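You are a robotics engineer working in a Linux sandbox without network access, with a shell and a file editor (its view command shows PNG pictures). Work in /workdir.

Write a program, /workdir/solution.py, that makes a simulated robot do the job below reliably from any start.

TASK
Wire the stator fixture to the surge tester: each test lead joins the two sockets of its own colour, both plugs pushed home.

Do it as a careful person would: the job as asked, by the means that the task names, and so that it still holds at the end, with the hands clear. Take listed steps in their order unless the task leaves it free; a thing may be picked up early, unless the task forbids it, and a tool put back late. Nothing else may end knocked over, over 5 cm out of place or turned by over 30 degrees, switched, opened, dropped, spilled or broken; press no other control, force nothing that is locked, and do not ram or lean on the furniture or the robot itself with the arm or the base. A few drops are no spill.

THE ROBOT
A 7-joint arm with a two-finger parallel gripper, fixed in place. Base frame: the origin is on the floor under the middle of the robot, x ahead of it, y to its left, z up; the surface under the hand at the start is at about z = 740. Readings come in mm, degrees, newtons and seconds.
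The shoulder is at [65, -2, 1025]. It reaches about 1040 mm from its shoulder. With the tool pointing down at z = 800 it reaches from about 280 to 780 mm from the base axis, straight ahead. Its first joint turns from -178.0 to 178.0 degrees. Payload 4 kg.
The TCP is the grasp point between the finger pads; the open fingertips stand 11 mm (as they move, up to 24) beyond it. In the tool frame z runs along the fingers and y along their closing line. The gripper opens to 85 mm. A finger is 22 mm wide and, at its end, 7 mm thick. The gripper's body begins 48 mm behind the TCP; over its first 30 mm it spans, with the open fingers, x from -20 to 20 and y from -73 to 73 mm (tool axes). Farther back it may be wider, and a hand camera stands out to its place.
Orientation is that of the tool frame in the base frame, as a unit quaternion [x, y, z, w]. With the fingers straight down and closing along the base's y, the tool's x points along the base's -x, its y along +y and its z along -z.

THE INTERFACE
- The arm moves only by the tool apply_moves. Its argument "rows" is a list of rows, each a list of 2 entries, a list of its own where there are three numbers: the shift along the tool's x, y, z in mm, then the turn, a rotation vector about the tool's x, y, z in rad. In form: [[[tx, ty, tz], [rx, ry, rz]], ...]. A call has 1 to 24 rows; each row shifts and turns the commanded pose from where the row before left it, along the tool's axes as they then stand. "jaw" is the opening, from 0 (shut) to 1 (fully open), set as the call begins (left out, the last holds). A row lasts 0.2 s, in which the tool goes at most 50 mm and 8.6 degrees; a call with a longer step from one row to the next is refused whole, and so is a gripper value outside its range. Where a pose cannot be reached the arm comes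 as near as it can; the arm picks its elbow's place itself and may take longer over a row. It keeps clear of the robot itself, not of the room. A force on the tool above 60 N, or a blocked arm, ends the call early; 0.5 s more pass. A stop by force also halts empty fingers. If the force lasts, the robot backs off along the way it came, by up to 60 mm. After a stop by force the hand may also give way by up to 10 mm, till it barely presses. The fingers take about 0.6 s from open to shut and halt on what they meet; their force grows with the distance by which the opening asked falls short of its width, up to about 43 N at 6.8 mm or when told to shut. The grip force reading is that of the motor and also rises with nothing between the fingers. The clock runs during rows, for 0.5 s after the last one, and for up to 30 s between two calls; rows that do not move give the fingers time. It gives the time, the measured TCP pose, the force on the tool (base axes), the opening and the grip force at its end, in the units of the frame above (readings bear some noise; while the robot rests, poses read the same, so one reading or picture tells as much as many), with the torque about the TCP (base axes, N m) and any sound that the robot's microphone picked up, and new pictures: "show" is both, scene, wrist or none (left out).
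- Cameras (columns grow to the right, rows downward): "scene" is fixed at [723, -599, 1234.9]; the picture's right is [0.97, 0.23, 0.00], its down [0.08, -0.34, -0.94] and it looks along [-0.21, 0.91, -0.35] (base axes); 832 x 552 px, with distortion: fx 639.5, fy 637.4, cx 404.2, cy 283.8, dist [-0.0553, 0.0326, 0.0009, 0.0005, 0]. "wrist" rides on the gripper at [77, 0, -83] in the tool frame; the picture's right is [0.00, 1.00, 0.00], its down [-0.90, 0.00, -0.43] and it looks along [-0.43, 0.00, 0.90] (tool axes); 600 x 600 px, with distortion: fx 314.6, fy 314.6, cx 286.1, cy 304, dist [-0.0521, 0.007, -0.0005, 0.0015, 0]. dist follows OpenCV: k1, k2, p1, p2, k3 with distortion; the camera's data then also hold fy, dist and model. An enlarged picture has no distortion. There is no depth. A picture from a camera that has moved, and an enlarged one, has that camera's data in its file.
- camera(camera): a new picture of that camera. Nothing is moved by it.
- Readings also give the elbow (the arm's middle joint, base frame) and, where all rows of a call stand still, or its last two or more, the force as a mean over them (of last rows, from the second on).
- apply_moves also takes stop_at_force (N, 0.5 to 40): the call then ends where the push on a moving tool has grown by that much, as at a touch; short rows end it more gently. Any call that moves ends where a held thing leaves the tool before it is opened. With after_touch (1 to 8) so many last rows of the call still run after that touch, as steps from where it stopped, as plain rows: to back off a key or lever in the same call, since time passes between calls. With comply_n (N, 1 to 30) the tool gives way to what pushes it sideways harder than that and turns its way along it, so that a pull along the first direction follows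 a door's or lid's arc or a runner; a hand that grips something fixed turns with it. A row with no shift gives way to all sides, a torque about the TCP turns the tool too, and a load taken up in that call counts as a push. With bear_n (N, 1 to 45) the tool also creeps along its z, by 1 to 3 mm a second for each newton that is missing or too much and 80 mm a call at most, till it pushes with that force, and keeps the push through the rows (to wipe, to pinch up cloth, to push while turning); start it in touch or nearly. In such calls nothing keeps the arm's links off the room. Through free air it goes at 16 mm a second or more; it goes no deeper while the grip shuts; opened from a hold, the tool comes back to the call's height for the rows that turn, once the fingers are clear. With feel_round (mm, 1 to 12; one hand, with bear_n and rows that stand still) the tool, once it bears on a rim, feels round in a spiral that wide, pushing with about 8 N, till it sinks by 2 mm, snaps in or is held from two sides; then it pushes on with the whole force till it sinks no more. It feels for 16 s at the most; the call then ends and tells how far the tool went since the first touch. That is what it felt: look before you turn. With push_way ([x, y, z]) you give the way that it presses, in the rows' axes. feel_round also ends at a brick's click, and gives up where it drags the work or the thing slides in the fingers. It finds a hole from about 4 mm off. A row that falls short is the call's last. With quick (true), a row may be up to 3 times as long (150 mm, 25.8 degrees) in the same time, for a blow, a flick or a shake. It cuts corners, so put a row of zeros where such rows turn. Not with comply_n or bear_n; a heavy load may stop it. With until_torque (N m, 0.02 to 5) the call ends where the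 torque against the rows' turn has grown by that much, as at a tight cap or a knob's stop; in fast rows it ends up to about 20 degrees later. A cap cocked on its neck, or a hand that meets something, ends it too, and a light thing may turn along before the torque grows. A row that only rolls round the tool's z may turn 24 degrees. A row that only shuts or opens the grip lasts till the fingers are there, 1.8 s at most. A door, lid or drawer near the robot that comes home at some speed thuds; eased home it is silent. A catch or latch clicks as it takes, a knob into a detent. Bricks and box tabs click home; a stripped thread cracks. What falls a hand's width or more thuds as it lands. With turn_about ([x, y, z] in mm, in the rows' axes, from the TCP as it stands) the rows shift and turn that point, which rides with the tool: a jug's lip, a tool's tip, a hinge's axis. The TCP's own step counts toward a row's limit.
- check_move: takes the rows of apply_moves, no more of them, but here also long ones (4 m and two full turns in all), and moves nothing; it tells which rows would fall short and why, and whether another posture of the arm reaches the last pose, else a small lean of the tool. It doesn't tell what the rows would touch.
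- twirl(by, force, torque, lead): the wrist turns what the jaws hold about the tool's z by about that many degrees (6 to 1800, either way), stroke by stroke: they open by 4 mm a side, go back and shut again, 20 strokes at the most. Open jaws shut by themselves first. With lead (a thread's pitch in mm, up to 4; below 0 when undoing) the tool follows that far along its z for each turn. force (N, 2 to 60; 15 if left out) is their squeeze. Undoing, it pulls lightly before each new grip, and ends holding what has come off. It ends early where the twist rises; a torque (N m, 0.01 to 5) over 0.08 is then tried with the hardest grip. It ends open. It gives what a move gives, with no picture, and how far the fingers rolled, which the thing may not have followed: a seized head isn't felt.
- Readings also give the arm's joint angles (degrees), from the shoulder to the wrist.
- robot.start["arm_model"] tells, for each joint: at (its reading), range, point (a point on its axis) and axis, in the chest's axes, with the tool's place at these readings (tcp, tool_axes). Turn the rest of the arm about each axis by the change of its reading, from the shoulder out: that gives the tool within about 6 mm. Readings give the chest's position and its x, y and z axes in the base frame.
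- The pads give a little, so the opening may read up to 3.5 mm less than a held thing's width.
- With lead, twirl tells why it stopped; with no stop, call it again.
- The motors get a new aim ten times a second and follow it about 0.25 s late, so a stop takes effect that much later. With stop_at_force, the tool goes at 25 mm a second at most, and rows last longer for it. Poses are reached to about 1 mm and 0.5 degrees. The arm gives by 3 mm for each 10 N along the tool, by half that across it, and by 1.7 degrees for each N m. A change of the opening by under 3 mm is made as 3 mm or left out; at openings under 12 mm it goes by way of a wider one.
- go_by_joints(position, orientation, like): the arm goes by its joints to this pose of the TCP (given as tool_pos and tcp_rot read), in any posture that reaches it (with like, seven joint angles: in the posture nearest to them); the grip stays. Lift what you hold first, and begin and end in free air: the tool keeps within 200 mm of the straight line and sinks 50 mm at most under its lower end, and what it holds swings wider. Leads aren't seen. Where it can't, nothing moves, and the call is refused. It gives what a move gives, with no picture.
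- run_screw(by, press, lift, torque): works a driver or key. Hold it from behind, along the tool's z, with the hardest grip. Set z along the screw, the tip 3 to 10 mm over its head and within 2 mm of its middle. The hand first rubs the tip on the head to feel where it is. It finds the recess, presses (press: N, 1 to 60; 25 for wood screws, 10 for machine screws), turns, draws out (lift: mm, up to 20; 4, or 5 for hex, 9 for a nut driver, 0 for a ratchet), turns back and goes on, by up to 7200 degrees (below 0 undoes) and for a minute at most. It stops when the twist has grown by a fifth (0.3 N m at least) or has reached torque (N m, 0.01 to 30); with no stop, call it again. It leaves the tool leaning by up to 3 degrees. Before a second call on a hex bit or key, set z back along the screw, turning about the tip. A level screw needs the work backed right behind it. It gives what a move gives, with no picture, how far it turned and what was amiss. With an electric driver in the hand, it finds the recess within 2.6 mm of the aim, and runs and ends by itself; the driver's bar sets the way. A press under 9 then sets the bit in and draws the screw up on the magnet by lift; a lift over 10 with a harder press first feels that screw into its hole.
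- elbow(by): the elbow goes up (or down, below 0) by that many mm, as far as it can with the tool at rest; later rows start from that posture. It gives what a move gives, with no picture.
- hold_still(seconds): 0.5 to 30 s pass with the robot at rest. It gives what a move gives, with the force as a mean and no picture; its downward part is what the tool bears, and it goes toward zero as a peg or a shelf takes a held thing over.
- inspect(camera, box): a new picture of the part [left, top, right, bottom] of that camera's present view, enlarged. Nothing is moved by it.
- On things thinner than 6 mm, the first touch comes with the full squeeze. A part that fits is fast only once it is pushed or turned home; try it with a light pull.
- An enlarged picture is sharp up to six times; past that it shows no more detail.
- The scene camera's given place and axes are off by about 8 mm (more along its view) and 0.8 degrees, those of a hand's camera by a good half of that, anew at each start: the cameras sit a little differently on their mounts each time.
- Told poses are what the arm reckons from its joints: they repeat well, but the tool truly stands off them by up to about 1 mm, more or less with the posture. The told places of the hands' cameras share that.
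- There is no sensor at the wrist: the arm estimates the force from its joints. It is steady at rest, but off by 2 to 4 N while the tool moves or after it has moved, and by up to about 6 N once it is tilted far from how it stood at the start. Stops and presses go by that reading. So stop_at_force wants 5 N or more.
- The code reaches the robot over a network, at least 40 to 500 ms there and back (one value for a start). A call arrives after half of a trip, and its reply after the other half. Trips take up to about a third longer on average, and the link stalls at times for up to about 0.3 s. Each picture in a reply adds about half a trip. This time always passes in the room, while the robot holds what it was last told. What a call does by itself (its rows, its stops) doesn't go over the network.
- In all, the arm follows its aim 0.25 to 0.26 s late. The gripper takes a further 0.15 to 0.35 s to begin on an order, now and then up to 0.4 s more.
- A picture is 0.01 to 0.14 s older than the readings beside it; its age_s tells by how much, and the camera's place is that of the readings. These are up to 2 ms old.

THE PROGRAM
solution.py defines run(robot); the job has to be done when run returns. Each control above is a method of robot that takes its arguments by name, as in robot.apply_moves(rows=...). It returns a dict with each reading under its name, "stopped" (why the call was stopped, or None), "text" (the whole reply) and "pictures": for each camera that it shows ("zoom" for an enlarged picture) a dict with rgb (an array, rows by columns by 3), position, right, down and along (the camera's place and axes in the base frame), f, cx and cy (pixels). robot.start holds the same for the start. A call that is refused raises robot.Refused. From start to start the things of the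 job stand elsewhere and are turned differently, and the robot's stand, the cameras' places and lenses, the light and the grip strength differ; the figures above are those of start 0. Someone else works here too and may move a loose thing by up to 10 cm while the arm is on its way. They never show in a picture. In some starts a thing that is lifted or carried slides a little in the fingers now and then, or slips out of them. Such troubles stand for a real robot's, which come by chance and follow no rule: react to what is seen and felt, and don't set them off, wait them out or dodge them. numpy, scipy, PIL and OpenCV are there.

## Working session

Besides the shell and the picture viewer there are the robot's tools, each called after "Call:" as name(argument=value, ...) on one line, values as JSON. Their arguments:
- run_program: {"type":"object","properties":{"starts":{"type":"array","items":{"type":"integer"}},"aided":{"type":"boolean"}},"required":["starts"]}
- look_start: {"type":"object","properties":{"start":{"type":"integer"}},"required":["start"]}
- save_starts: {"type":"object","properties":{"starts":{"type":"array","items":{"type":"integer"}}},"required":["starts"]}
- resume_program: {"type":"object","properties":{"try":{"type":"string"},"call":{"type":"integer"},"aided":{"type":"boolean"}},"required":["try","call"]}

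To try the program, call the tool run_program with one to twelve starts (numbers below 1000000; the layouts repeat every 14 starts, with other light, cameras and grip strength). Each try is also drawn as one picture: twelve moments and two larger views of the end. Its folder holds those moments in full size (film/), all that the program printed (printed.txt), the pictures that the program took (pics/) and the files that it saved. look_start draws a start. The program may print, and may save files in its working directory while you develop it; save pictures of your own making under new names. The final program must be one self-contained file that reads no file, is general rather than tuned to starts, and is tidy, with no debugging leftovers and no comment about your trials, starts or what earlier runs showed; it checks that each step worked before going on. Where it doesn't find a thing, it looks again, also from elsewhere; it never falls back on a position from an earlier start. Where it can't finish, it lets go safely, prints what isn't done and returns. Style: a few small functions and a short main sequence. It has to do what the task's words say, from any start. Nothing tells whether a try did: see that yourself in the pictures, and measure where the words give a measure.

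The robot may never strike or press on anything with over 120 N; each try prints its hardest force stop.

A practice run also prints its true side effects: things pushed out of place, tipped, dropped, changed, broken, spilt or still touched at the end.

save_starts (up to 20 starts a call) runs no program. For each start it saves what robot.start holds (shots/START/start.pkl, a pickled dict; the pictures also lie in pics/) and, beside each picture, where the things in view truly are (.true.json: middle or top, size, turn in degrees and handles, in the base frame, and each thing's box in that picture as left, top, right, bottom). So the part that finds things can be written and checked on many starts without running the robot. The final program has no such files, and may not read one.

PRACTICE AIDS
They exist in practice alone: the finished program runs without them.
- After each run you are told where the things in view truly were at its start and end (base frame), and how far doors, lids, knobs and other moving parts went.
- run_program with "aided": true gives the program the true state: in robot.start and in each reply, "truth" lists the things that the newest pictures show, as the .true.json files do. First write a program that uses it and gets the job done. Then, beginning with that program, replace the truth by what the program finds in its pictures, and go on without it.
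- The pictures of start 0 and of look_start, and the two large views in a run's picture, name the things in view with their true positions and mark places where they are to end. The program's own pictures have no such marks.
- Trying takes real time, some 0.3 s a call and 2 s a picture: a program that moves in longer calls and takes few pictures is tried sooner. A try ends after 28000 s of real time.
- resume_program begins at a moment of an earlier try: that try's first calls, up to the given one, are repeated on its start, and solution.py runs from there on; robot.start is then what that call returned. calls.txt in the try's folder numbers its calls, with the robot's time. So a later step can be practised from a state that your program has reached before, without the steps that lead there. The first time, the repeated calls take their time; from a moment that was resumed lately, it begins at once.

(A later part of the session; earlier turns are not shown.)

```bash
cd /workdir && sed -n 400,740p solution.py
```

```text
            self.reach(goal)

    def set_gap(self, gap):
        self.reply = self.robot.apply_moves(rows=[[[0, 0, 0], [0, 0, 0]]], jaw=gap / 85)
        return self.reply['finger_gap']

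    def view(self, picture, tool, bench=None):
        view = View(picture, tool * self.mount * tool.inv(), bench)
        view.finger_row = view.project(tool.apply(np.array([11.0, 0, 22])))[1]
        return view

    def look(self):
        self.latest = self.view(self.robot.camera(camera='wrist')['pictures']['wrist'], self.tool)
        self.lens = self.tool.inv() * self.latest.camera
        return self.latest

    def look_closely(self, point, half):
        """An enlarged view of what lies round a point, half mm to each side."""
        x, y, z = (self.tool * self.lens).inv().apply(point)
        half = min(299, half / z * self.latest.focal[0])
        middle = np.clip(np.array([x, y]) / z * self.latest.focal + self.latest.centre, half, 599 - half)
        reply = self.robot.inspect(camera='wrist', box=np.r_[middle - half, middle + half].astype(int).tolist())
        return self.view(reply['pictures']['zoom'], self.tool, self.latest.bench)

    def postures(self, tool):
        """Joint angles, elbow places and room to the limits at a pose, by wrist flip and elbow swing."""
        upper, fore, hand = self.links
        line = tool.apply(np.array([0, 0, -hand])) - self.shoulder
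        span = np.linalg.norm(line)
        ahead = min(upper, (upper ** 2 - fore ** 2 + span ** 2) / (2 * span))
        left = np.cross([0, 0, 1], line) / np.linalg.norm(line[:2])
        out = np.outer(np.cos(SWINGS), np.cross(line / span, left)) + np.outer(np.sin(SWINGS), left)
        elbows = ahead * line / span + np.sqrt(upper ** 2 - ahead ** 2) * out
        turn, angles = Rotation.identity(), []
        for link in (elbows, line - elbows):
            x, y, z = turn.inv().apply(link).T
            angles += [np.arctan2(y, x), np.arctan2(np.hypot(x, y), z)]
            turn = turn * Rotation.from_euler('ZY', np.transpose(angles[-2:]))
        wrist = (turn.inv() * tool.turn * pose(yaw=180).turn).as_euler('ZYZ')
        joints = np.degrees(np.c_[np.transpose(angles), wrist]) * [1, 1, -1, 1, -1, 1, -1]
        joints = np.stack([joints, wrap(joints * [1, 1, 1, 1, 1, -1, 1] + [0, 0, 0, 0, 180, 0, 180])])
        room = np.minimum(joints - self.limits[:, 0], self.limits[:, 1] - joints).min(2)
        off_mast = np.linalg.norm((self.shoulder + elbows)[:, :2] - MAST, axis=1)
        room = np.minimum(room, np.minimum((off_mast - 130) / 3, joints[..., 3] - 15))
        return joints, self.shoulder + elbows, room

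    def posture(self):
        """The present wrist flip and elbow swing."""
        elbows = self.postures(self.tool)[1]
        return int(self.reply['joint angles'][5] < 0), np.linalg.norm(elbows - self.reply['elbow'], axis=1).argmin()

    def plan(self, *goals):
        """The posture that suits a path best, as (merit, room to the limits, flip, swing)."""
        joints, _, room = map(np.array, zip(*(self.postures(tool) for tool in along(goals, 5))))
        unbroken = np.abs(np.diff(joints, axis=0)).max((0, 3), initial=0) < 120
        room = np.where(unbroken, room.min(0), -90)
        flip, swing = self.posture()
        kept = (np.arange(2)[:, None] == flip) & (SWINGS * SWINGS[swing] > 0)
        merit = np.minimum(room, 22) + 11 * kept - 2 * np.abs(SWINGS - SWINGS[swing])
        best = np.unravel_index(merit.argmax(), merit.shape)
        return merit[best], room[best], *best

    def stance(self, bearing, radius, z):
        """A tool pose that looks outward from the shoulder."""
        return pose(*self.shoulder[:2], z, yaw=bearing) * pose(x=radius) * (GRIP if radius > 420 else STEEP_GRIP)

    def travel(self, *goals):
        """Takes the empty hand, from up high, to the first goal in a posture that suits them all."""
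        _, room, flip, swing = self.plan(*goals)
        if room < 0:
            raise Setback('out of reach')
        now = self.posture()
        if now[0] != flip or SWINGS[now[1]] * SWINGS[swing] < 0 or not self.can_follow(goals[0]):
            self.change_posture(goals[0], flip, swing)
        self.reach(goals[0])
        if abs(self.posture()[1] - swing) > 1:
            rise = self.postures(self.tool)[1][swing, 2] - self.reply['elbow'][2]
            self.reply = self.robot.elbow(by=float(np.clip(rise, -400, 400)))

    def can_follow(self, *goals):
        rows = [[(a.inv() * b).place.tolist(), (a.inv() * b).turn.as_rotvec().tolist()]
                for a, b in zip((self.tool,) + goals, goals)]
        return not self.robot.check_move(rows=rows).get('would fall short')

    def change_posture(self, goal, flip, swing):
        """Turns the wrist or the elbow over, high above the bench and near to the goal."""
        self.move(self.tool.shifted([0, 0, max(0, 1010 - self.tool.place[2])]))
        x, y, _ = goal.place - self.shoulder
        places = [self.stance(np.degrees(np.arctan2(y, x)) - aside, radius, 1000).place
                  for aside in (0, 15) for radius in (450, 520)]
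        options = [Pose(place, pose(yaw=yaw).turn * goal.turn) for place in places for yaw in (0, -25, 25)]
        for tool in sorted(options, key=lambda tool: -min(20, self.postures(tool)[2][flip, swing]))[:5]:
            try:
                self.reply = self.robot.go_by_joints(
                    position=tool.place.tolist(), orientation=tool.turn.as_quat().tolist(),
                    like=self.postures(tool)[0][flip, swing].tolist())
            except self.robot.Refused:
                continue
            if not self.reply['stopped']:
                return
        raise Setback('no way to the posture wanted')


# ---------------------------------------------------------------- what is known of the bench

UP = np.array([0, 0, 1.0])
PLUG_Z = BENCH_Z + PLUG_RADIUS
HOVER, LIFT, HANG = 190 * UP, 70 * UP, 440 * UP
OPEN_GAP = 18
GUARD = 12  # N: a move near the things stops at this push
CLEAR = 12  # square mm of other leads that a free plug may show
CAUGHT = -9  # from this depth on, a socket holds the pin
# Corners of the hand's bulk in the tool's axes: fingers, linkages, body, camera and the box opposite it.
HAND = np.array([(x, side * y, z) for side in (-1, 1) for x, y, z in [
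    (-11, 16, 22), (11, 16, 22), (-14, 41, -25), (14, 41, -25), (-11, 53, -45), (11, 53, -45), (-9, 65, -66),
    (9, 65, -66), (-30, 43, -80), (30, 43, -80), (0, 50, -110), (96, 25, -80), (96, 25, -110), (76, 45, -136),
    (-57, 17, -76), (-57, 17, -116)]], float)
LOADED_HAND = np.vstack([HAND, GRIP.inv().apply(PIN_LENGTH * np.eye(3)[:1])])


class Bench:
    """The panels, the loose plugs, the sockets that hold a plug or were heard to latch, and the places tried."""

    def __init__(self, panels):
        self.panels = panels
        self.loose = {colour: [] for colour in COLOURS}
        self.done, self.latched, self.proud, self.pushes, self.tried = set(), set(), {}, Counter(), []

    def socket(self, panel, colour):
        return self.panels[panel] * pose(y=SOCKET_Y[panel.index(colour)])

    def open_panels(self, colour):
        return [panel for panel in self.panels if (panel, colour) not in self.done]

    def front(self):
        """Axes between the two panels."""
        return between(*self.panels.values(), 0.5)

    def room(self, tools, body=HAND, but=None):
        """How far a body keeps from the two boxes and the plugs in them, at these poses."""
        points = np.vstack([tool.apply(body) for tool in tools])
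        boxes = [(placed, [110, 0, 27], [110, 108, 75]) for placed in self.panels.values()]
        boxes += [(self.socket(*key), [-20, 0, -25], [20, 12, 32]) for key in self.done if key != but]
        return min((np.abs(placed.inv().apply(points) - middle) - half).max(1).min() for placed, middle, half in boxes)

    def way_in(self, panel, colour, grip):
        """The tool's poses above, before and at a socket, rolled as far as the hand needs for room."""
        def way(roll):
            socket = self.socket(panel, colour) * pose(roll=roll)
            return [socket * pose(x, 0, z) * grip for x, z in [(-40, 65), (-40, 0), (0, 0)]]

        def merit(roll):
            return min(5, self.room(along(way(roll), 4), but=(panel, colour))) - abs(roll) / 24

        return way(max(range(-24, 25, 8), key=merit))

    def worth_a_try(self, placed):
        return sum(distance(placed, other) < 8 for other in self.tried) < 2

    def note_panel(self, view, panel):
        """Measures a panel anew, wherever it stands in the view; tells whether it was seen."""
        placed, shares = fit_panel(view, self.panels[panel], panel)
        if shares.sum() < 3.3:
            rows = [row[1:] for row in find_panels(view, self.panels[panel].place, 220) if row[0] == panel]
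            placed, shares = max(rows + [(placed, shares)], key=lambda row: row[1].sum())
        if shares.sum() > 2.6:
            self.panels[panel] = placed
        return shares.sum() > 2.6

    def note_plugs(self, view, colour, centre):
        """Brings the list of a colour's loose plugs up to date from a view; gives those in it."""
        seated = [view.project(self.socket(*key).apply(MIDDLE)) for key in self.done if key[1] == colour]

        def is_loose(plug):
            middle = plug.apply(MIDDLE)
            return (all(np.abs(box.inv().apply(middle)[:2] - [110, 0]).max() > 108 for box in self.panels.values())
                    and all(np.linalg.norm(view.project(middle) - pixel) > 15 for pixel in seated))

        found = list(filter(is_loose, find_plugs(view, colour, np.r_[centre[:2], PLUG_Z], 280)))
        found = found[:len(self.open_panels(colour))]
        unseen = [plug for plug in self.loose[colour]
                  if not view.shows(plug.apply(MIDDLE)) and all(distance(plug, other) > 20 for other in found)]
        self.loose[colour] = (found + unseen)[:len(self.open_panels(colour))]
        return found


# ---------------------------------------------------------------- looking

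def hover(arm, place, height=PLUG_Z + HOVER[2]):
    """Takes the hand camera over a place, as near as the arm gets, and gives its view."""
    x, y, _ = place - arm.shoulder
    tool = arm.stance(np.degrees(np.arctan2(y, x)), np.clip(np.hypot(x, y) - 20, 360, 700), height)
    options = [Pose(tool.place, pose(yaw=yaw).turn * tool.turn) for yaw in (0, -20, 20, -40, 40)]
    arm.travel(max(options, key=lambda option: arm.plan(option)[0]))
    return arm.look()


def survey(arm):
    """Calibrates the hand camera and finds both panels, judged by their worst disc: a dark gap is no socket."""
    shots, rows = [(arm.reply['pictures']['wrist'], arm.tool)], []
    for bearing in (25, -15, 50, -45, 5, 75, -75, 105, -105, 35, -30):
        try:
            shots.append((hover(arm, arm.stance(bearing, 495, 0).place, 1020).picture, arm.tool))
        except arm.troubles:
            continue
        mount = mount_error([View(picture, tool.inv()) for picture, tool in shots], arm.reply['finger_gap'])
        if mount is None:
            continue
        arm.mount = mount
        rows += find_panels(arm.view(*shots[-1]), np.r_[arm.tool.place[:2], BENCH_Z + SOCKET_HEIGHT], 500)
        worst = np.array([row[2].min() for row in rows])
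        best = peaks(worst, [row[1].place for row in rows], 0.72 - 0.025 * len(shots), 150)[:2]
        if len({rows[i][0] for i in best}) == 2:
            return Bench(dict(rows[i][:2] for i in best))
    return None


def look_over(arm, bench, place):
    """Notes the panels and the loose plugs round a place; gives the plugs in view by colour."""
    view = hover(arm, place)
    for panel, placed in bench.panels.items():
        if view.shows(placed.place):
            bench.note_panel(view, panel)
    return {colour: bench.note_plugs(view, colour, place) for colour in COLOURS if bench.open_panels(colour)}


def search_places(bench):
    return [bench.front().apply(np.array([x, y, 0.0])) for x, y in
            [(-140, 280), (-140, 0), (-140, -280), (-140, -500), (-280, -200), (-280, 200), (-140, 450)]]


# ---------------------------------------------------------------- choosing and taking a plug

def carry_path(bench, start, goal):
    """The tool's poses from start round the boxes to goal; None without a way."""
    front = bench.front()
    for lane in (np.inf, -80, -120, -160, -200):
        turns = [tool.shifted(front.turn.apply([min(0, lane - front.inv().apply(tool.place)[0]), 0, 0]))
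                 for tool in (start, goal)]
        path = [start, *turns, goal]
        if bench.room(along(path, 24), LOADED_HAND) > min(15, bench.room([start, goal], LOADED_HAND) - 2):
            return path
    return None


def route(bench, colour, plug, panel, grip, back):
    """The tool's poses from above a plug, by way of a place behind it, to its socket; None without room."""
    way_in, behind = bench.way_in(panel, colour, grip), plug * pose(x=-back) * grip
    path = carry_path(bench, behind.shifted(LIFT), way_in[0])
    if path and bench.room([plug * grip, behind]) > 4 and bench.room(way_in) > 0:
        return [(plug * grip).shifted(HOVER), plug * grip, behind, *path, way_in[-1]]
    return None


def way_down(view, colour, plug):
    """How far behind its grip the fingers can come down astride a plug; None if nowhere."""
    return next((back for back in range(0, 50, 4) if clutter(view, colour, plug, -29 - back, -1 - back) < CLEAR), None)


def is_covered(view, colour, plug):
    """Whether another lead runs over a plug or just ahead of its pin."""
    return clutter(view, colour, plug, -29, 55) >= CLEAR


def choose(arm, bench, colour, plugs):
    """The plug to take next, its panel, the grip and the route; None if no plug can be taken."""
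    options = []
    for plug, panel in product(filter(bench.worth_a_try, plugs), bench.open_panels(colour)):
        back = way_down(arm.latest, colour, plug)
        covered = is_covered(arm.latest, colour, plug)
        for grip in (GRIP, STEEP_GRIP) * (back is not None):
            poses = route(bench, colour, plug, panel, grip, back + 30 * covered)
            merit, room, _, _ = arm.plan(*poses) if poses else (0, 0, 0, 0)
            if room > 3:
                options.append((merit - 0.1 * distance(plug, poses[-1]) - 20 * covered, plug, panel, grip, poses))
                break
    return max(options, key=lambda option: option[0])[1:] if options else None


def find_choice(arm, bench, colour):
    """Looks at the known plugs of a colour, then for missing ones, till one can be taken."""
    known = [plug.place for plug in sorted(bench.loose[colour], key=lambda plug: distance(plug, bench.front()))]
    for count, place in enumerate(known + search_places(bench)):
        if count >= len(known) and len(bench.loose[colour]) == len(bench.open_panels(colour)):
            break
        with suppress(Setback):
            if choice := choose(arm, bench, colour, look_over(arm, bench, place)[colour]):
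                return choice
    return None


def check_hold(arm):
    if abs(arm.reply['finger_gap'] - 2 * PLUG_RADIUS) > 1.5:
        raise Setback('the fingers do not hold the barrel')


def take(arm, plug, grip, back=0, slant=0):
    """Comes down astride a plug, slides up to its barrel and grips it; gives its pose in the tool's axes."""
    way = [plug * pose(-back - slant * z, 0, z) * grip for z in (45, 12, 0)]
    arm.reach(*way[:2], step=25, gap=OPEN_GAP)
    arm.settle(way[1], 0.7)
    arm.move(way[2], plug * grip, step=4, stop_at_force=10)
    held, arm.free_force = arm.tool.inv() * plug, arm.force
    arm.set_gap(0)
    check_hold(arm)
    return held


def pick(arm, bench, colour, plug, grip):
    """Has a close look at a loose plug and takes it, from behind where another lead is in the way."""
    bench.tried.append(plug)
    arm.reach((plug * grip).shifted(55 * UP), gap=OPEN_GAP)
    view = arm.look_closely(plug.apply(1.5 * MIDDLE), 55)
    found = [each for each in find_plugs(view, colour, plug.apply(MIDDLE), 60) if distance(each, plug) < 15]
    plug, shares = fit_plug(view, colour, (found + [plug])[0], [3, 3, 0.3, 0.01, 0.5, 5])
    back = way_down(view, colour, plug)
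    if shares[0] < 0.4 or back is None:
        raise Setback('the plug does not lie as it was seen')
    covered = is_covered(view, colour, plug)
    held = take(arm, plug, grip, back, covered)
    if covered:
        arm.move(*(plug * pose(-back - x, 0, z) * grip for x, z in [(25, 3), (55, 40)]), stop_at_force=GUARD)
    return held


def put_down(arm, bench):
    """Lowers what the fingers hold to the bench, well before the boxes."""
    for out in range(0, 200, 20):
        spot = arm.tool.shifted(bench.front().turn.apply([-out, 0, 0]))
        drop = (BENCH_Z + 3 - spot.apply(HAND)[:, 2].min()) * UP
        if bench.room([spot.shifted(drop)], LOADED_HAND) > 30:
            break
    arm.move(spot, stop_at_force=GUARD)
    low = arm.tool.shifted(min(drop[2], 0) * UP)
    for _ in range(4):
        if arm.move(low, stop_at_force=8) or arm.force[2] > 7:
            break


def withdraw(arm):
    """Opens the fingers and takes the hand up; a lead that hangs on them is shed by tipping them back."""
```

```bash
cd /workdir && sed -n 740,1049p solution.py
```

```text
    """Opens the fingers and takes the hand up; a lead that hangs on them is shed by tipping them back."""
    arm.set_gap(OPEN_GAP)
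    back = -25 * arm.tool.turn.apply([0, 0, 1]) * [1, 1, 0]
    rise = max(0, PLUG_Z + HOVER[2] + GRIP.place[2] - arm.tool.place[2])
    low, high = arm.tool.shifted(back + min(rise, 40) * UP), arm.tool.shifted(2 * back + rise * UP)
    if not arm.move(low, high, stop_at_force=7):
        level = pose(*low.place, yaw=low.heading)
        tipped = [level * pose(30, 0, z, roll=180, pitch=-15) for z in (35, max(35, rise - 40))]
        arm.move(low, *tipped, high, stop_at_force=GUARD)


@contextmanager
def handling(arm, bench):
    """Ends a step with the fingers open and the hand up; after a setback, what they hold is put down first."""
    try:
        yield
    except arm.troubles:
        arm.move(arm.tool)
        if 1.5 < arm.reply['finger_gap'] < OPEN_GAP - 1:
            put_down(arm, bench)
        raise
    finally:
        withdraw(arm)


# ---------------------------------------------------------------- plugging in

def carry(arm, bench, colour, panel, held):
    """Brings the held plug above and before its socket, which is measured anew."""
    for _ in range(3):
        lifted = arm.tool.shifted(max(0, PLUG_Z + LIFT[2] - (arm.tool * held).place[2]) * UP)
        path = carry_path(bench, lifted, bench.way_in(panel, colour, held.inv())[0])
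        if not path:
            break
        arm.reach(*path, stop_at_force=GUARD)
        check_hold(arm)
        before = bench.panels[panel]
        if not bench.note_panel(arm.look(), panel):
            break
        if distance(before, bench.panels[panel]) < 12:
            return
    raise Setback('the panel is not where it was seen')


def measure_hold(view, colour, tool, held):
    """The held plug's pose from a close view, also after it has slid in the fingers."""
    centred, fits = tool * Pose(held.place * [1, 0, 1], held.turn), []
    near, far = (list(product((0, -5, 5), pitches)) for pitches in [(0, -10, 10), (-20, 20, -30, 30)])
    for x, pitch in near + far:
        guess = centred * pose(*MIDDLE) * pose(x=x, pitch=pitch) * pose(*-MIDDLE)
        fits.append(fit_plug(view, colour, guess, [2, 0.5, 1.5, 0.01, 3, 0.7], (4, 2, 1, 0.5)))
        plug, shares = max(fits, key=lambda each: each[1].sum())
        if shares.sum() > (1.0 if len(fits) < len(near) else 0.75):
            break
    if shares.sum() < 0.5:
        raise Setback('the plug is not seen in the fingers')
    return tool.inv() * plug if shares.min() > 0.25 else held


def line_up(arm, bench, colour, panel, held):
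    """Sets the pin before the hole; gives the hole's pose and the plug's in the tool's axes."""
    _, before, home = bench.way_in(panel, colour, held.inv())
    socket = home * held
    arm.reach(before, step=20, stop_at_force=GUARD)
    check_hold(arm)
    view = arm.look_closely((arm.tool * held).apply(MIDDLE), 24)
    held = measure_hold(view, colour, arm.tool, held)
    across = np.array([0.05, 1, 1, 0.01, 0.01, 0.01])
    hole, shares = fit(view, [(HOLE, -view.level.mean(2))], socket, across, (2, 1, 0.5))
    hole = hole if shares[0] > 0.6 else socket
    if bench.room([hole * held.inv()]) < -3:
        raise Setback('the plug has slid too far in the fingers')
    goal = hole * pose(x=-PIN_LENGTH - 12) * held.inv()
    arm.reach(goal, step=10, stop_at_force=GUARD)
    arm.settle(goal, 0.4)
    arm.free_force = arm.force
    return hole, held


def slide(arm, socket, held, step):
    """Wiggles the held plug in or out, giving way sideways, till it snaps in, is out or sticks.

    Gives whether it snapped in, its depth and the push on it.
    """
    socket, held = socket * pose(x=10), held * pose(x=10)
    for count in range(40):
        place = (socket.inv() * arm.tool * held).place
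        push = socket.turn.inv().apply(arm.free_force - arm.force)
        snapped, inside = arm.heard('snap'), place[0] > CAUGHT
        at_end = place[0] > 6 if step > 0 else place[0] < -22
        if snapped or at_end or push[0] * np.sign(step) > (19 if inside else 12):
            break
        aside = 0.7 * place if place[0] < -PIN_LENGTH else 0.2 * place + 0.3 * push
        sway = inside * (-1) ** count
        swayed = between(arm.tool, socket * pose(*place, roll=4 * sway, pitch=1.5 + 3 * sway) * held.inv(), 0.7)
        arm.move(swayed.shifted(socket.turn.apply([step, -aside[1], -aside[2]])))
    arm.move(arm.tool.shifted(socket.turn.apply([-0.4 * push[0], 0, 0])))
    return snapped or arm.heard('snap'), place[0], push[0]


def pull_out(arm, socket, held):
    _, depth, push = slide(arm, socket, held, -3)
    if depth > -20 or push < -8:
        arm.set_gap(OPEN_GAP)
        raise Setback('the plug does not come out')
    check_hold(arm)


def insert(arm, bench, colour, panel, held):
    """Plugs in, lining up afresh each time that the pin misses the hole."""
    bench.latched.discard((panel, colour))
    for _ in range(3):
        hole, held = line_up(arm, bench, colour, panel, held)
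        snapped, depth, _ = slide(arm, hole, held, 1.5)
        if snapped:
            bench.done.add((panel, colour))
            bench.latched.add((panel, colour))
            return
        if depth > CAUGHT:
            arm.set_gap(OPEN_GAP)
            raise Setback('the plug did not snap home')
        pull_out(arm, hole, held)
    raise Setback('the pin did not find the hole')


def take_at_socket(arm, bench, colour, panel, *then, out=0):
    """Grips a plug in its socket, in a posture that suits the poses then; gives the socket and the hold."""
    above, _, home = bench.way_in(panel, colour, GRIP)
    arm.travel(above.shifted(LIFT), home, above, *then)
    arm.reach(above, gap=OPEN_GAP)
    bench.note_panel(arm.look(), panel)
    socket = bench.way_in(panel, colour, GRIP)[-1] * GRIP.inv()
    return socket, take(arm, socket * pose(x=-out), GRIP)


def unplug(arm, bench, colour, panel, *then, out=0):
    socket, held = take_at_socket(arm, bench, colour, panel, *then, out=out)
    bench.done.discard((panel, colour))
    pull_out(arm, socket, held)
    return held


# ---------------------------------------------------------------- freeing a plug that lies badly

def bare_spots(arm, bench, view, colour, centre):
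    """Poses near centre in which a plug would lie free and within reach, as (merit, pose), the best first."""
    spots = []
    for shift in patch(range(-120, 121, 20), range(-120, 121, 20)):
        spot = centre.shifted(shift)
        radius = np.linalg.norm((spot.place - arm.shoulder)[:2])
        if 440 < radius < 760 and bench.room([spot], patch((-30, 30), (0,))) > 60:
            area = spot.apply(patch(range(-70, 41, 4), range(-40, 41, 4)))
            bareness = view.share('bench', area) + view.share(colour, area)
            tries = sum(distance(spot, other) < 30 for other in bench.tried)
            spots.append((bareness - distance(spot, centre) / 1500 - tries / 20, spot))
    return sorted(spots, key=lambda spot: -spot[0])


def spot_beside(arm, bench, colour):
    """A bare place beside the wiring, the panel next to it and the tool's poses that lay a hanging plug there."""
    options = []
    for panel, placed in bench.panels.items():
        side = np.sign(bench.front().inv().apply(placed.place)[1])
        centre = placed * pose(-130, 170 * side, PLUG_RADIUS - SOCKET_HEIGHT)
        with suppress(Setback):
            for merit, spot in bare_spots(arm, bench, hover(arm, centre.place), colour, centre)[:12:3]:
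                stroke = [spot.shifted(HANG) * pose(x=90) * GRIP, spot.shifted(0.55 * HANG) * pose(x=-20) * GRIP]
                if arm.plan(*stroke, bench.way_in(panel, colour, GRIP)[0])[1] > 3:
                    options.append((merit - distance(spot, bench.socket(panel, colour)) / 3000, spot, panel, stroke))
    if not options:
        raise Setback('no bare place for the lead')
    return max(options, key=lambda option: option[0])[1:]


def lay_out_again(arm, bench, colour):
    """Unplugs a half-wired lead, lifts it clear of the others, lays its free end beside them and plugs in again."""
    spot, panel, stroke = spot_beside(arm, bench, colour)
    seat = next(each for each in bench.panels if (each, colour) in bench.done)
    bench.tried.append(spot)
    with handling(arm, bench):
        held = unplug(arm, bench, colour, seat, *stroke, bench.way_in(panel, colour, GRIP)[0])
        out = arm.tool.shifted(bench.panels[seat].turn.apply([-60, 0, 40]))
        arm.reach(out, out.shifted(HOVER), stroke[0], stop_at_force=GUARD)
        bench.loose[colour] = [spot]
        arm.reach(stroke[1], stop_at_force=GUARD)
        carry(arm, bench, colour, panel, held)
        insert(arm, bench, colour, panel, held)


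def cable_grips(bench, view, colour, plug):
    """Free places on the cable near a plug, headed for the plug, the nearest first."""
    root = plug * pose(x=-52, z=-3)
    grips = [grip * pose(yaw=180 * ((grip.inv() * plug).place[0] < 0))
             for grip in find_cable(view, colour, root.place, 150)]
    return sorted(filter(bench.worth_a_try, grips),
                  key=lambda grip: distance(grip, root) + abs(wrap(grip.heading - plug.heading)) / 3)


def tow(arm, bench, colour, plug):
    """Draws a plug by its cable to a bare place."""
    view = hover(arm, plug.apply(3 * MIDDLE))
    for grip in cable_grips(bench, view, colour, plug)[:12]:
        heading = grip.heading + np.clip(wrap(bench.front().heading - grip.heading), -100, 100)
        spots = [spot for _, spot in bare_spots(arm, bench, view, colour, pose(*grip.place, yaw=heading))
                 if distance(spot, plug) > 40]
        for spot, pitch, yaw in product(spots[:9:4], (180, 160, 200), (0, 180)):
            hand = pose(pitch=pitch) * pose(z=-25, yaw=yaw)
            path = [each * hand for each in (
                grip.shifted(HOVER), grip, grip * pose(-20, 0, 10), grip * pose(-20, 0, 60),
                spot * pose(-20, 0, 60), spot * pose(-50, 0, 4))]
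            if bench.room(along(path, 6)) > 5 and arm.plan(*path)[1] > 3:
                bench.tried.append(grip)
                arm.travel(*path)
                with handling(arm, bench):
                    arm.reach(path[1].shifted(20 * UP), gap=OPEN_GAP)
                    arm.move(path[1].shifted(-2 * UP), step=4, stop_at_force=8)
                    arm.set_gap(0)
                    arm.reach(*path[2:], stop_at_force=GUARD)
                return
    raise Setback('no part of the lead can be taken')


# ---------------------------------------------------------------- the job

def connect(arm, bench, colour):
    """Takes one plug of a colour to a socket of that colour, or frees one if none can be taken."""
    if choice := find_choice(arm, bench, colour):
        plug, panel, grip, poses = choice
        arm.travel(*poses)
        with handling(arm, bench):
            held = pick(arm, bench, colour, plug, grip)
            carry(arm, bench, colour, panel, held)
            insert(arm, bench, colour, panel, held)
        bench.loose[colour].remove(plug)
    elif len(bench.open_panels(colour)) == 1:
        lay_out_again(arm, bench, colour)
    else:
        before_panels = bench.front() * pose(-100, 0, PLUG_RADIUS - SOCKET_HEIGHT)
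        tow(arm, bench, colour, next(iter(bench.loose[colour]), before_panels))


def read_panel(arm, bench, panel):
    """Notes which sockets of a panel hold a plug, and how far those that are not home stand out."""
    for x, y in [(-70, 0), (-130, 70), (-130, -70)]:
        look_over(arm, bench, bench.panels[panel].apply(np.array([x, y, 0.0])))
        view = arm.look_closely(bench.panels[panel].place, 125)
        if bench.note_panel(view, panel):
            outs = {colour: stand_out(view, colour, bench.socket(panel, colour)) for colour in panel}
            outs = {colour: out for colour, out in outs.items() if out is not None}
            bench.done = {key for key in bench.done if key[0] != panel} | {(panel, colour) for colour in outs}
            bench.proud[panel] = {colour: out for colour, out in outs.items()
                                  if out > 2 or (panel, colour) not in bench.latched}
            return bench.proud[panel]
    raise Setback('a panel is out of sight')


def inspect_work(arm, bench):
    """Looks at both panels; a plug that is not home is pushed with a fresh grip, or at last plugged in anew."""
    for panel in bench.panels:
        while proud := [colour for colour in read_panel(arm, bench, panel) if bench.pushes[panel, colour] < 10]:
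            colour, out = proud[0], bench.proud[panel][proud[0]]
            bench.pushes[panel, colour] += 1
            with handling(arm, bench):
                if bench.pushes[panel, colour] % 3 == 0:
                    insert(arm, bench, colour, panel, unplug(arm, bench, colour, panel, out=out))
                elif slide(arm, *take_at_socket(arm, bench, colour, panel, out=out), 1.5)[0]:
                    bench.latched.add((panel, colour))


def next_colour(bench, attempts):
    """A half-wired lead first, then from the middle outward; a lead that keeps failing waits its turn."""
    def rank(colour):
        nearest = min([distance(plug, bench.front()) for plug in bench.loose[colour]], default=np.inf)
        return attempts[colour] // 8, len(bench.open_panels(colour)), nearest

    left = [colour for colour in COLOURS if bench.open_panels(colour) and attempts[colour] < 16]
    return min(left, key=rank, default=None)


def wire(arm, bench):
    attempts, in_doubt = dict.fromkeys(COLOURS, 0), False
    for place in search_places(bench)[:3]:
        with suppress(*arm.troubles):
            look_over(arm, bench, place)
    for _ in range(45):
        try:
            if in_doubt or next_colour(bench, attempts) is None:
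                in_doubt = False
                inspect_work(arm, bench)
            colour = next_colour(bench, attempts)
            if colour is None:
                return
            attempts[colour] += 1
            in_doubt = True
            connect(arm, bench, colour)
            in_doubt = False
        except arm.troubles as trouble:
            print(f'Trying again: {trouble}.')


def run(robot):
    arm = Arm(robot)
    bench = survey(arm)
    if bench is None:
        print('Nothing is wired: the two socket panels were not found.')
        return
    wire(arm, bench)
    for colour in COLOURS:
        if bench.open_panels(colour) or any(colour in outs for outs in bench.proud.values()):
            print(f'Not done: the {colour} lead is not pushed home at both ends.')
```

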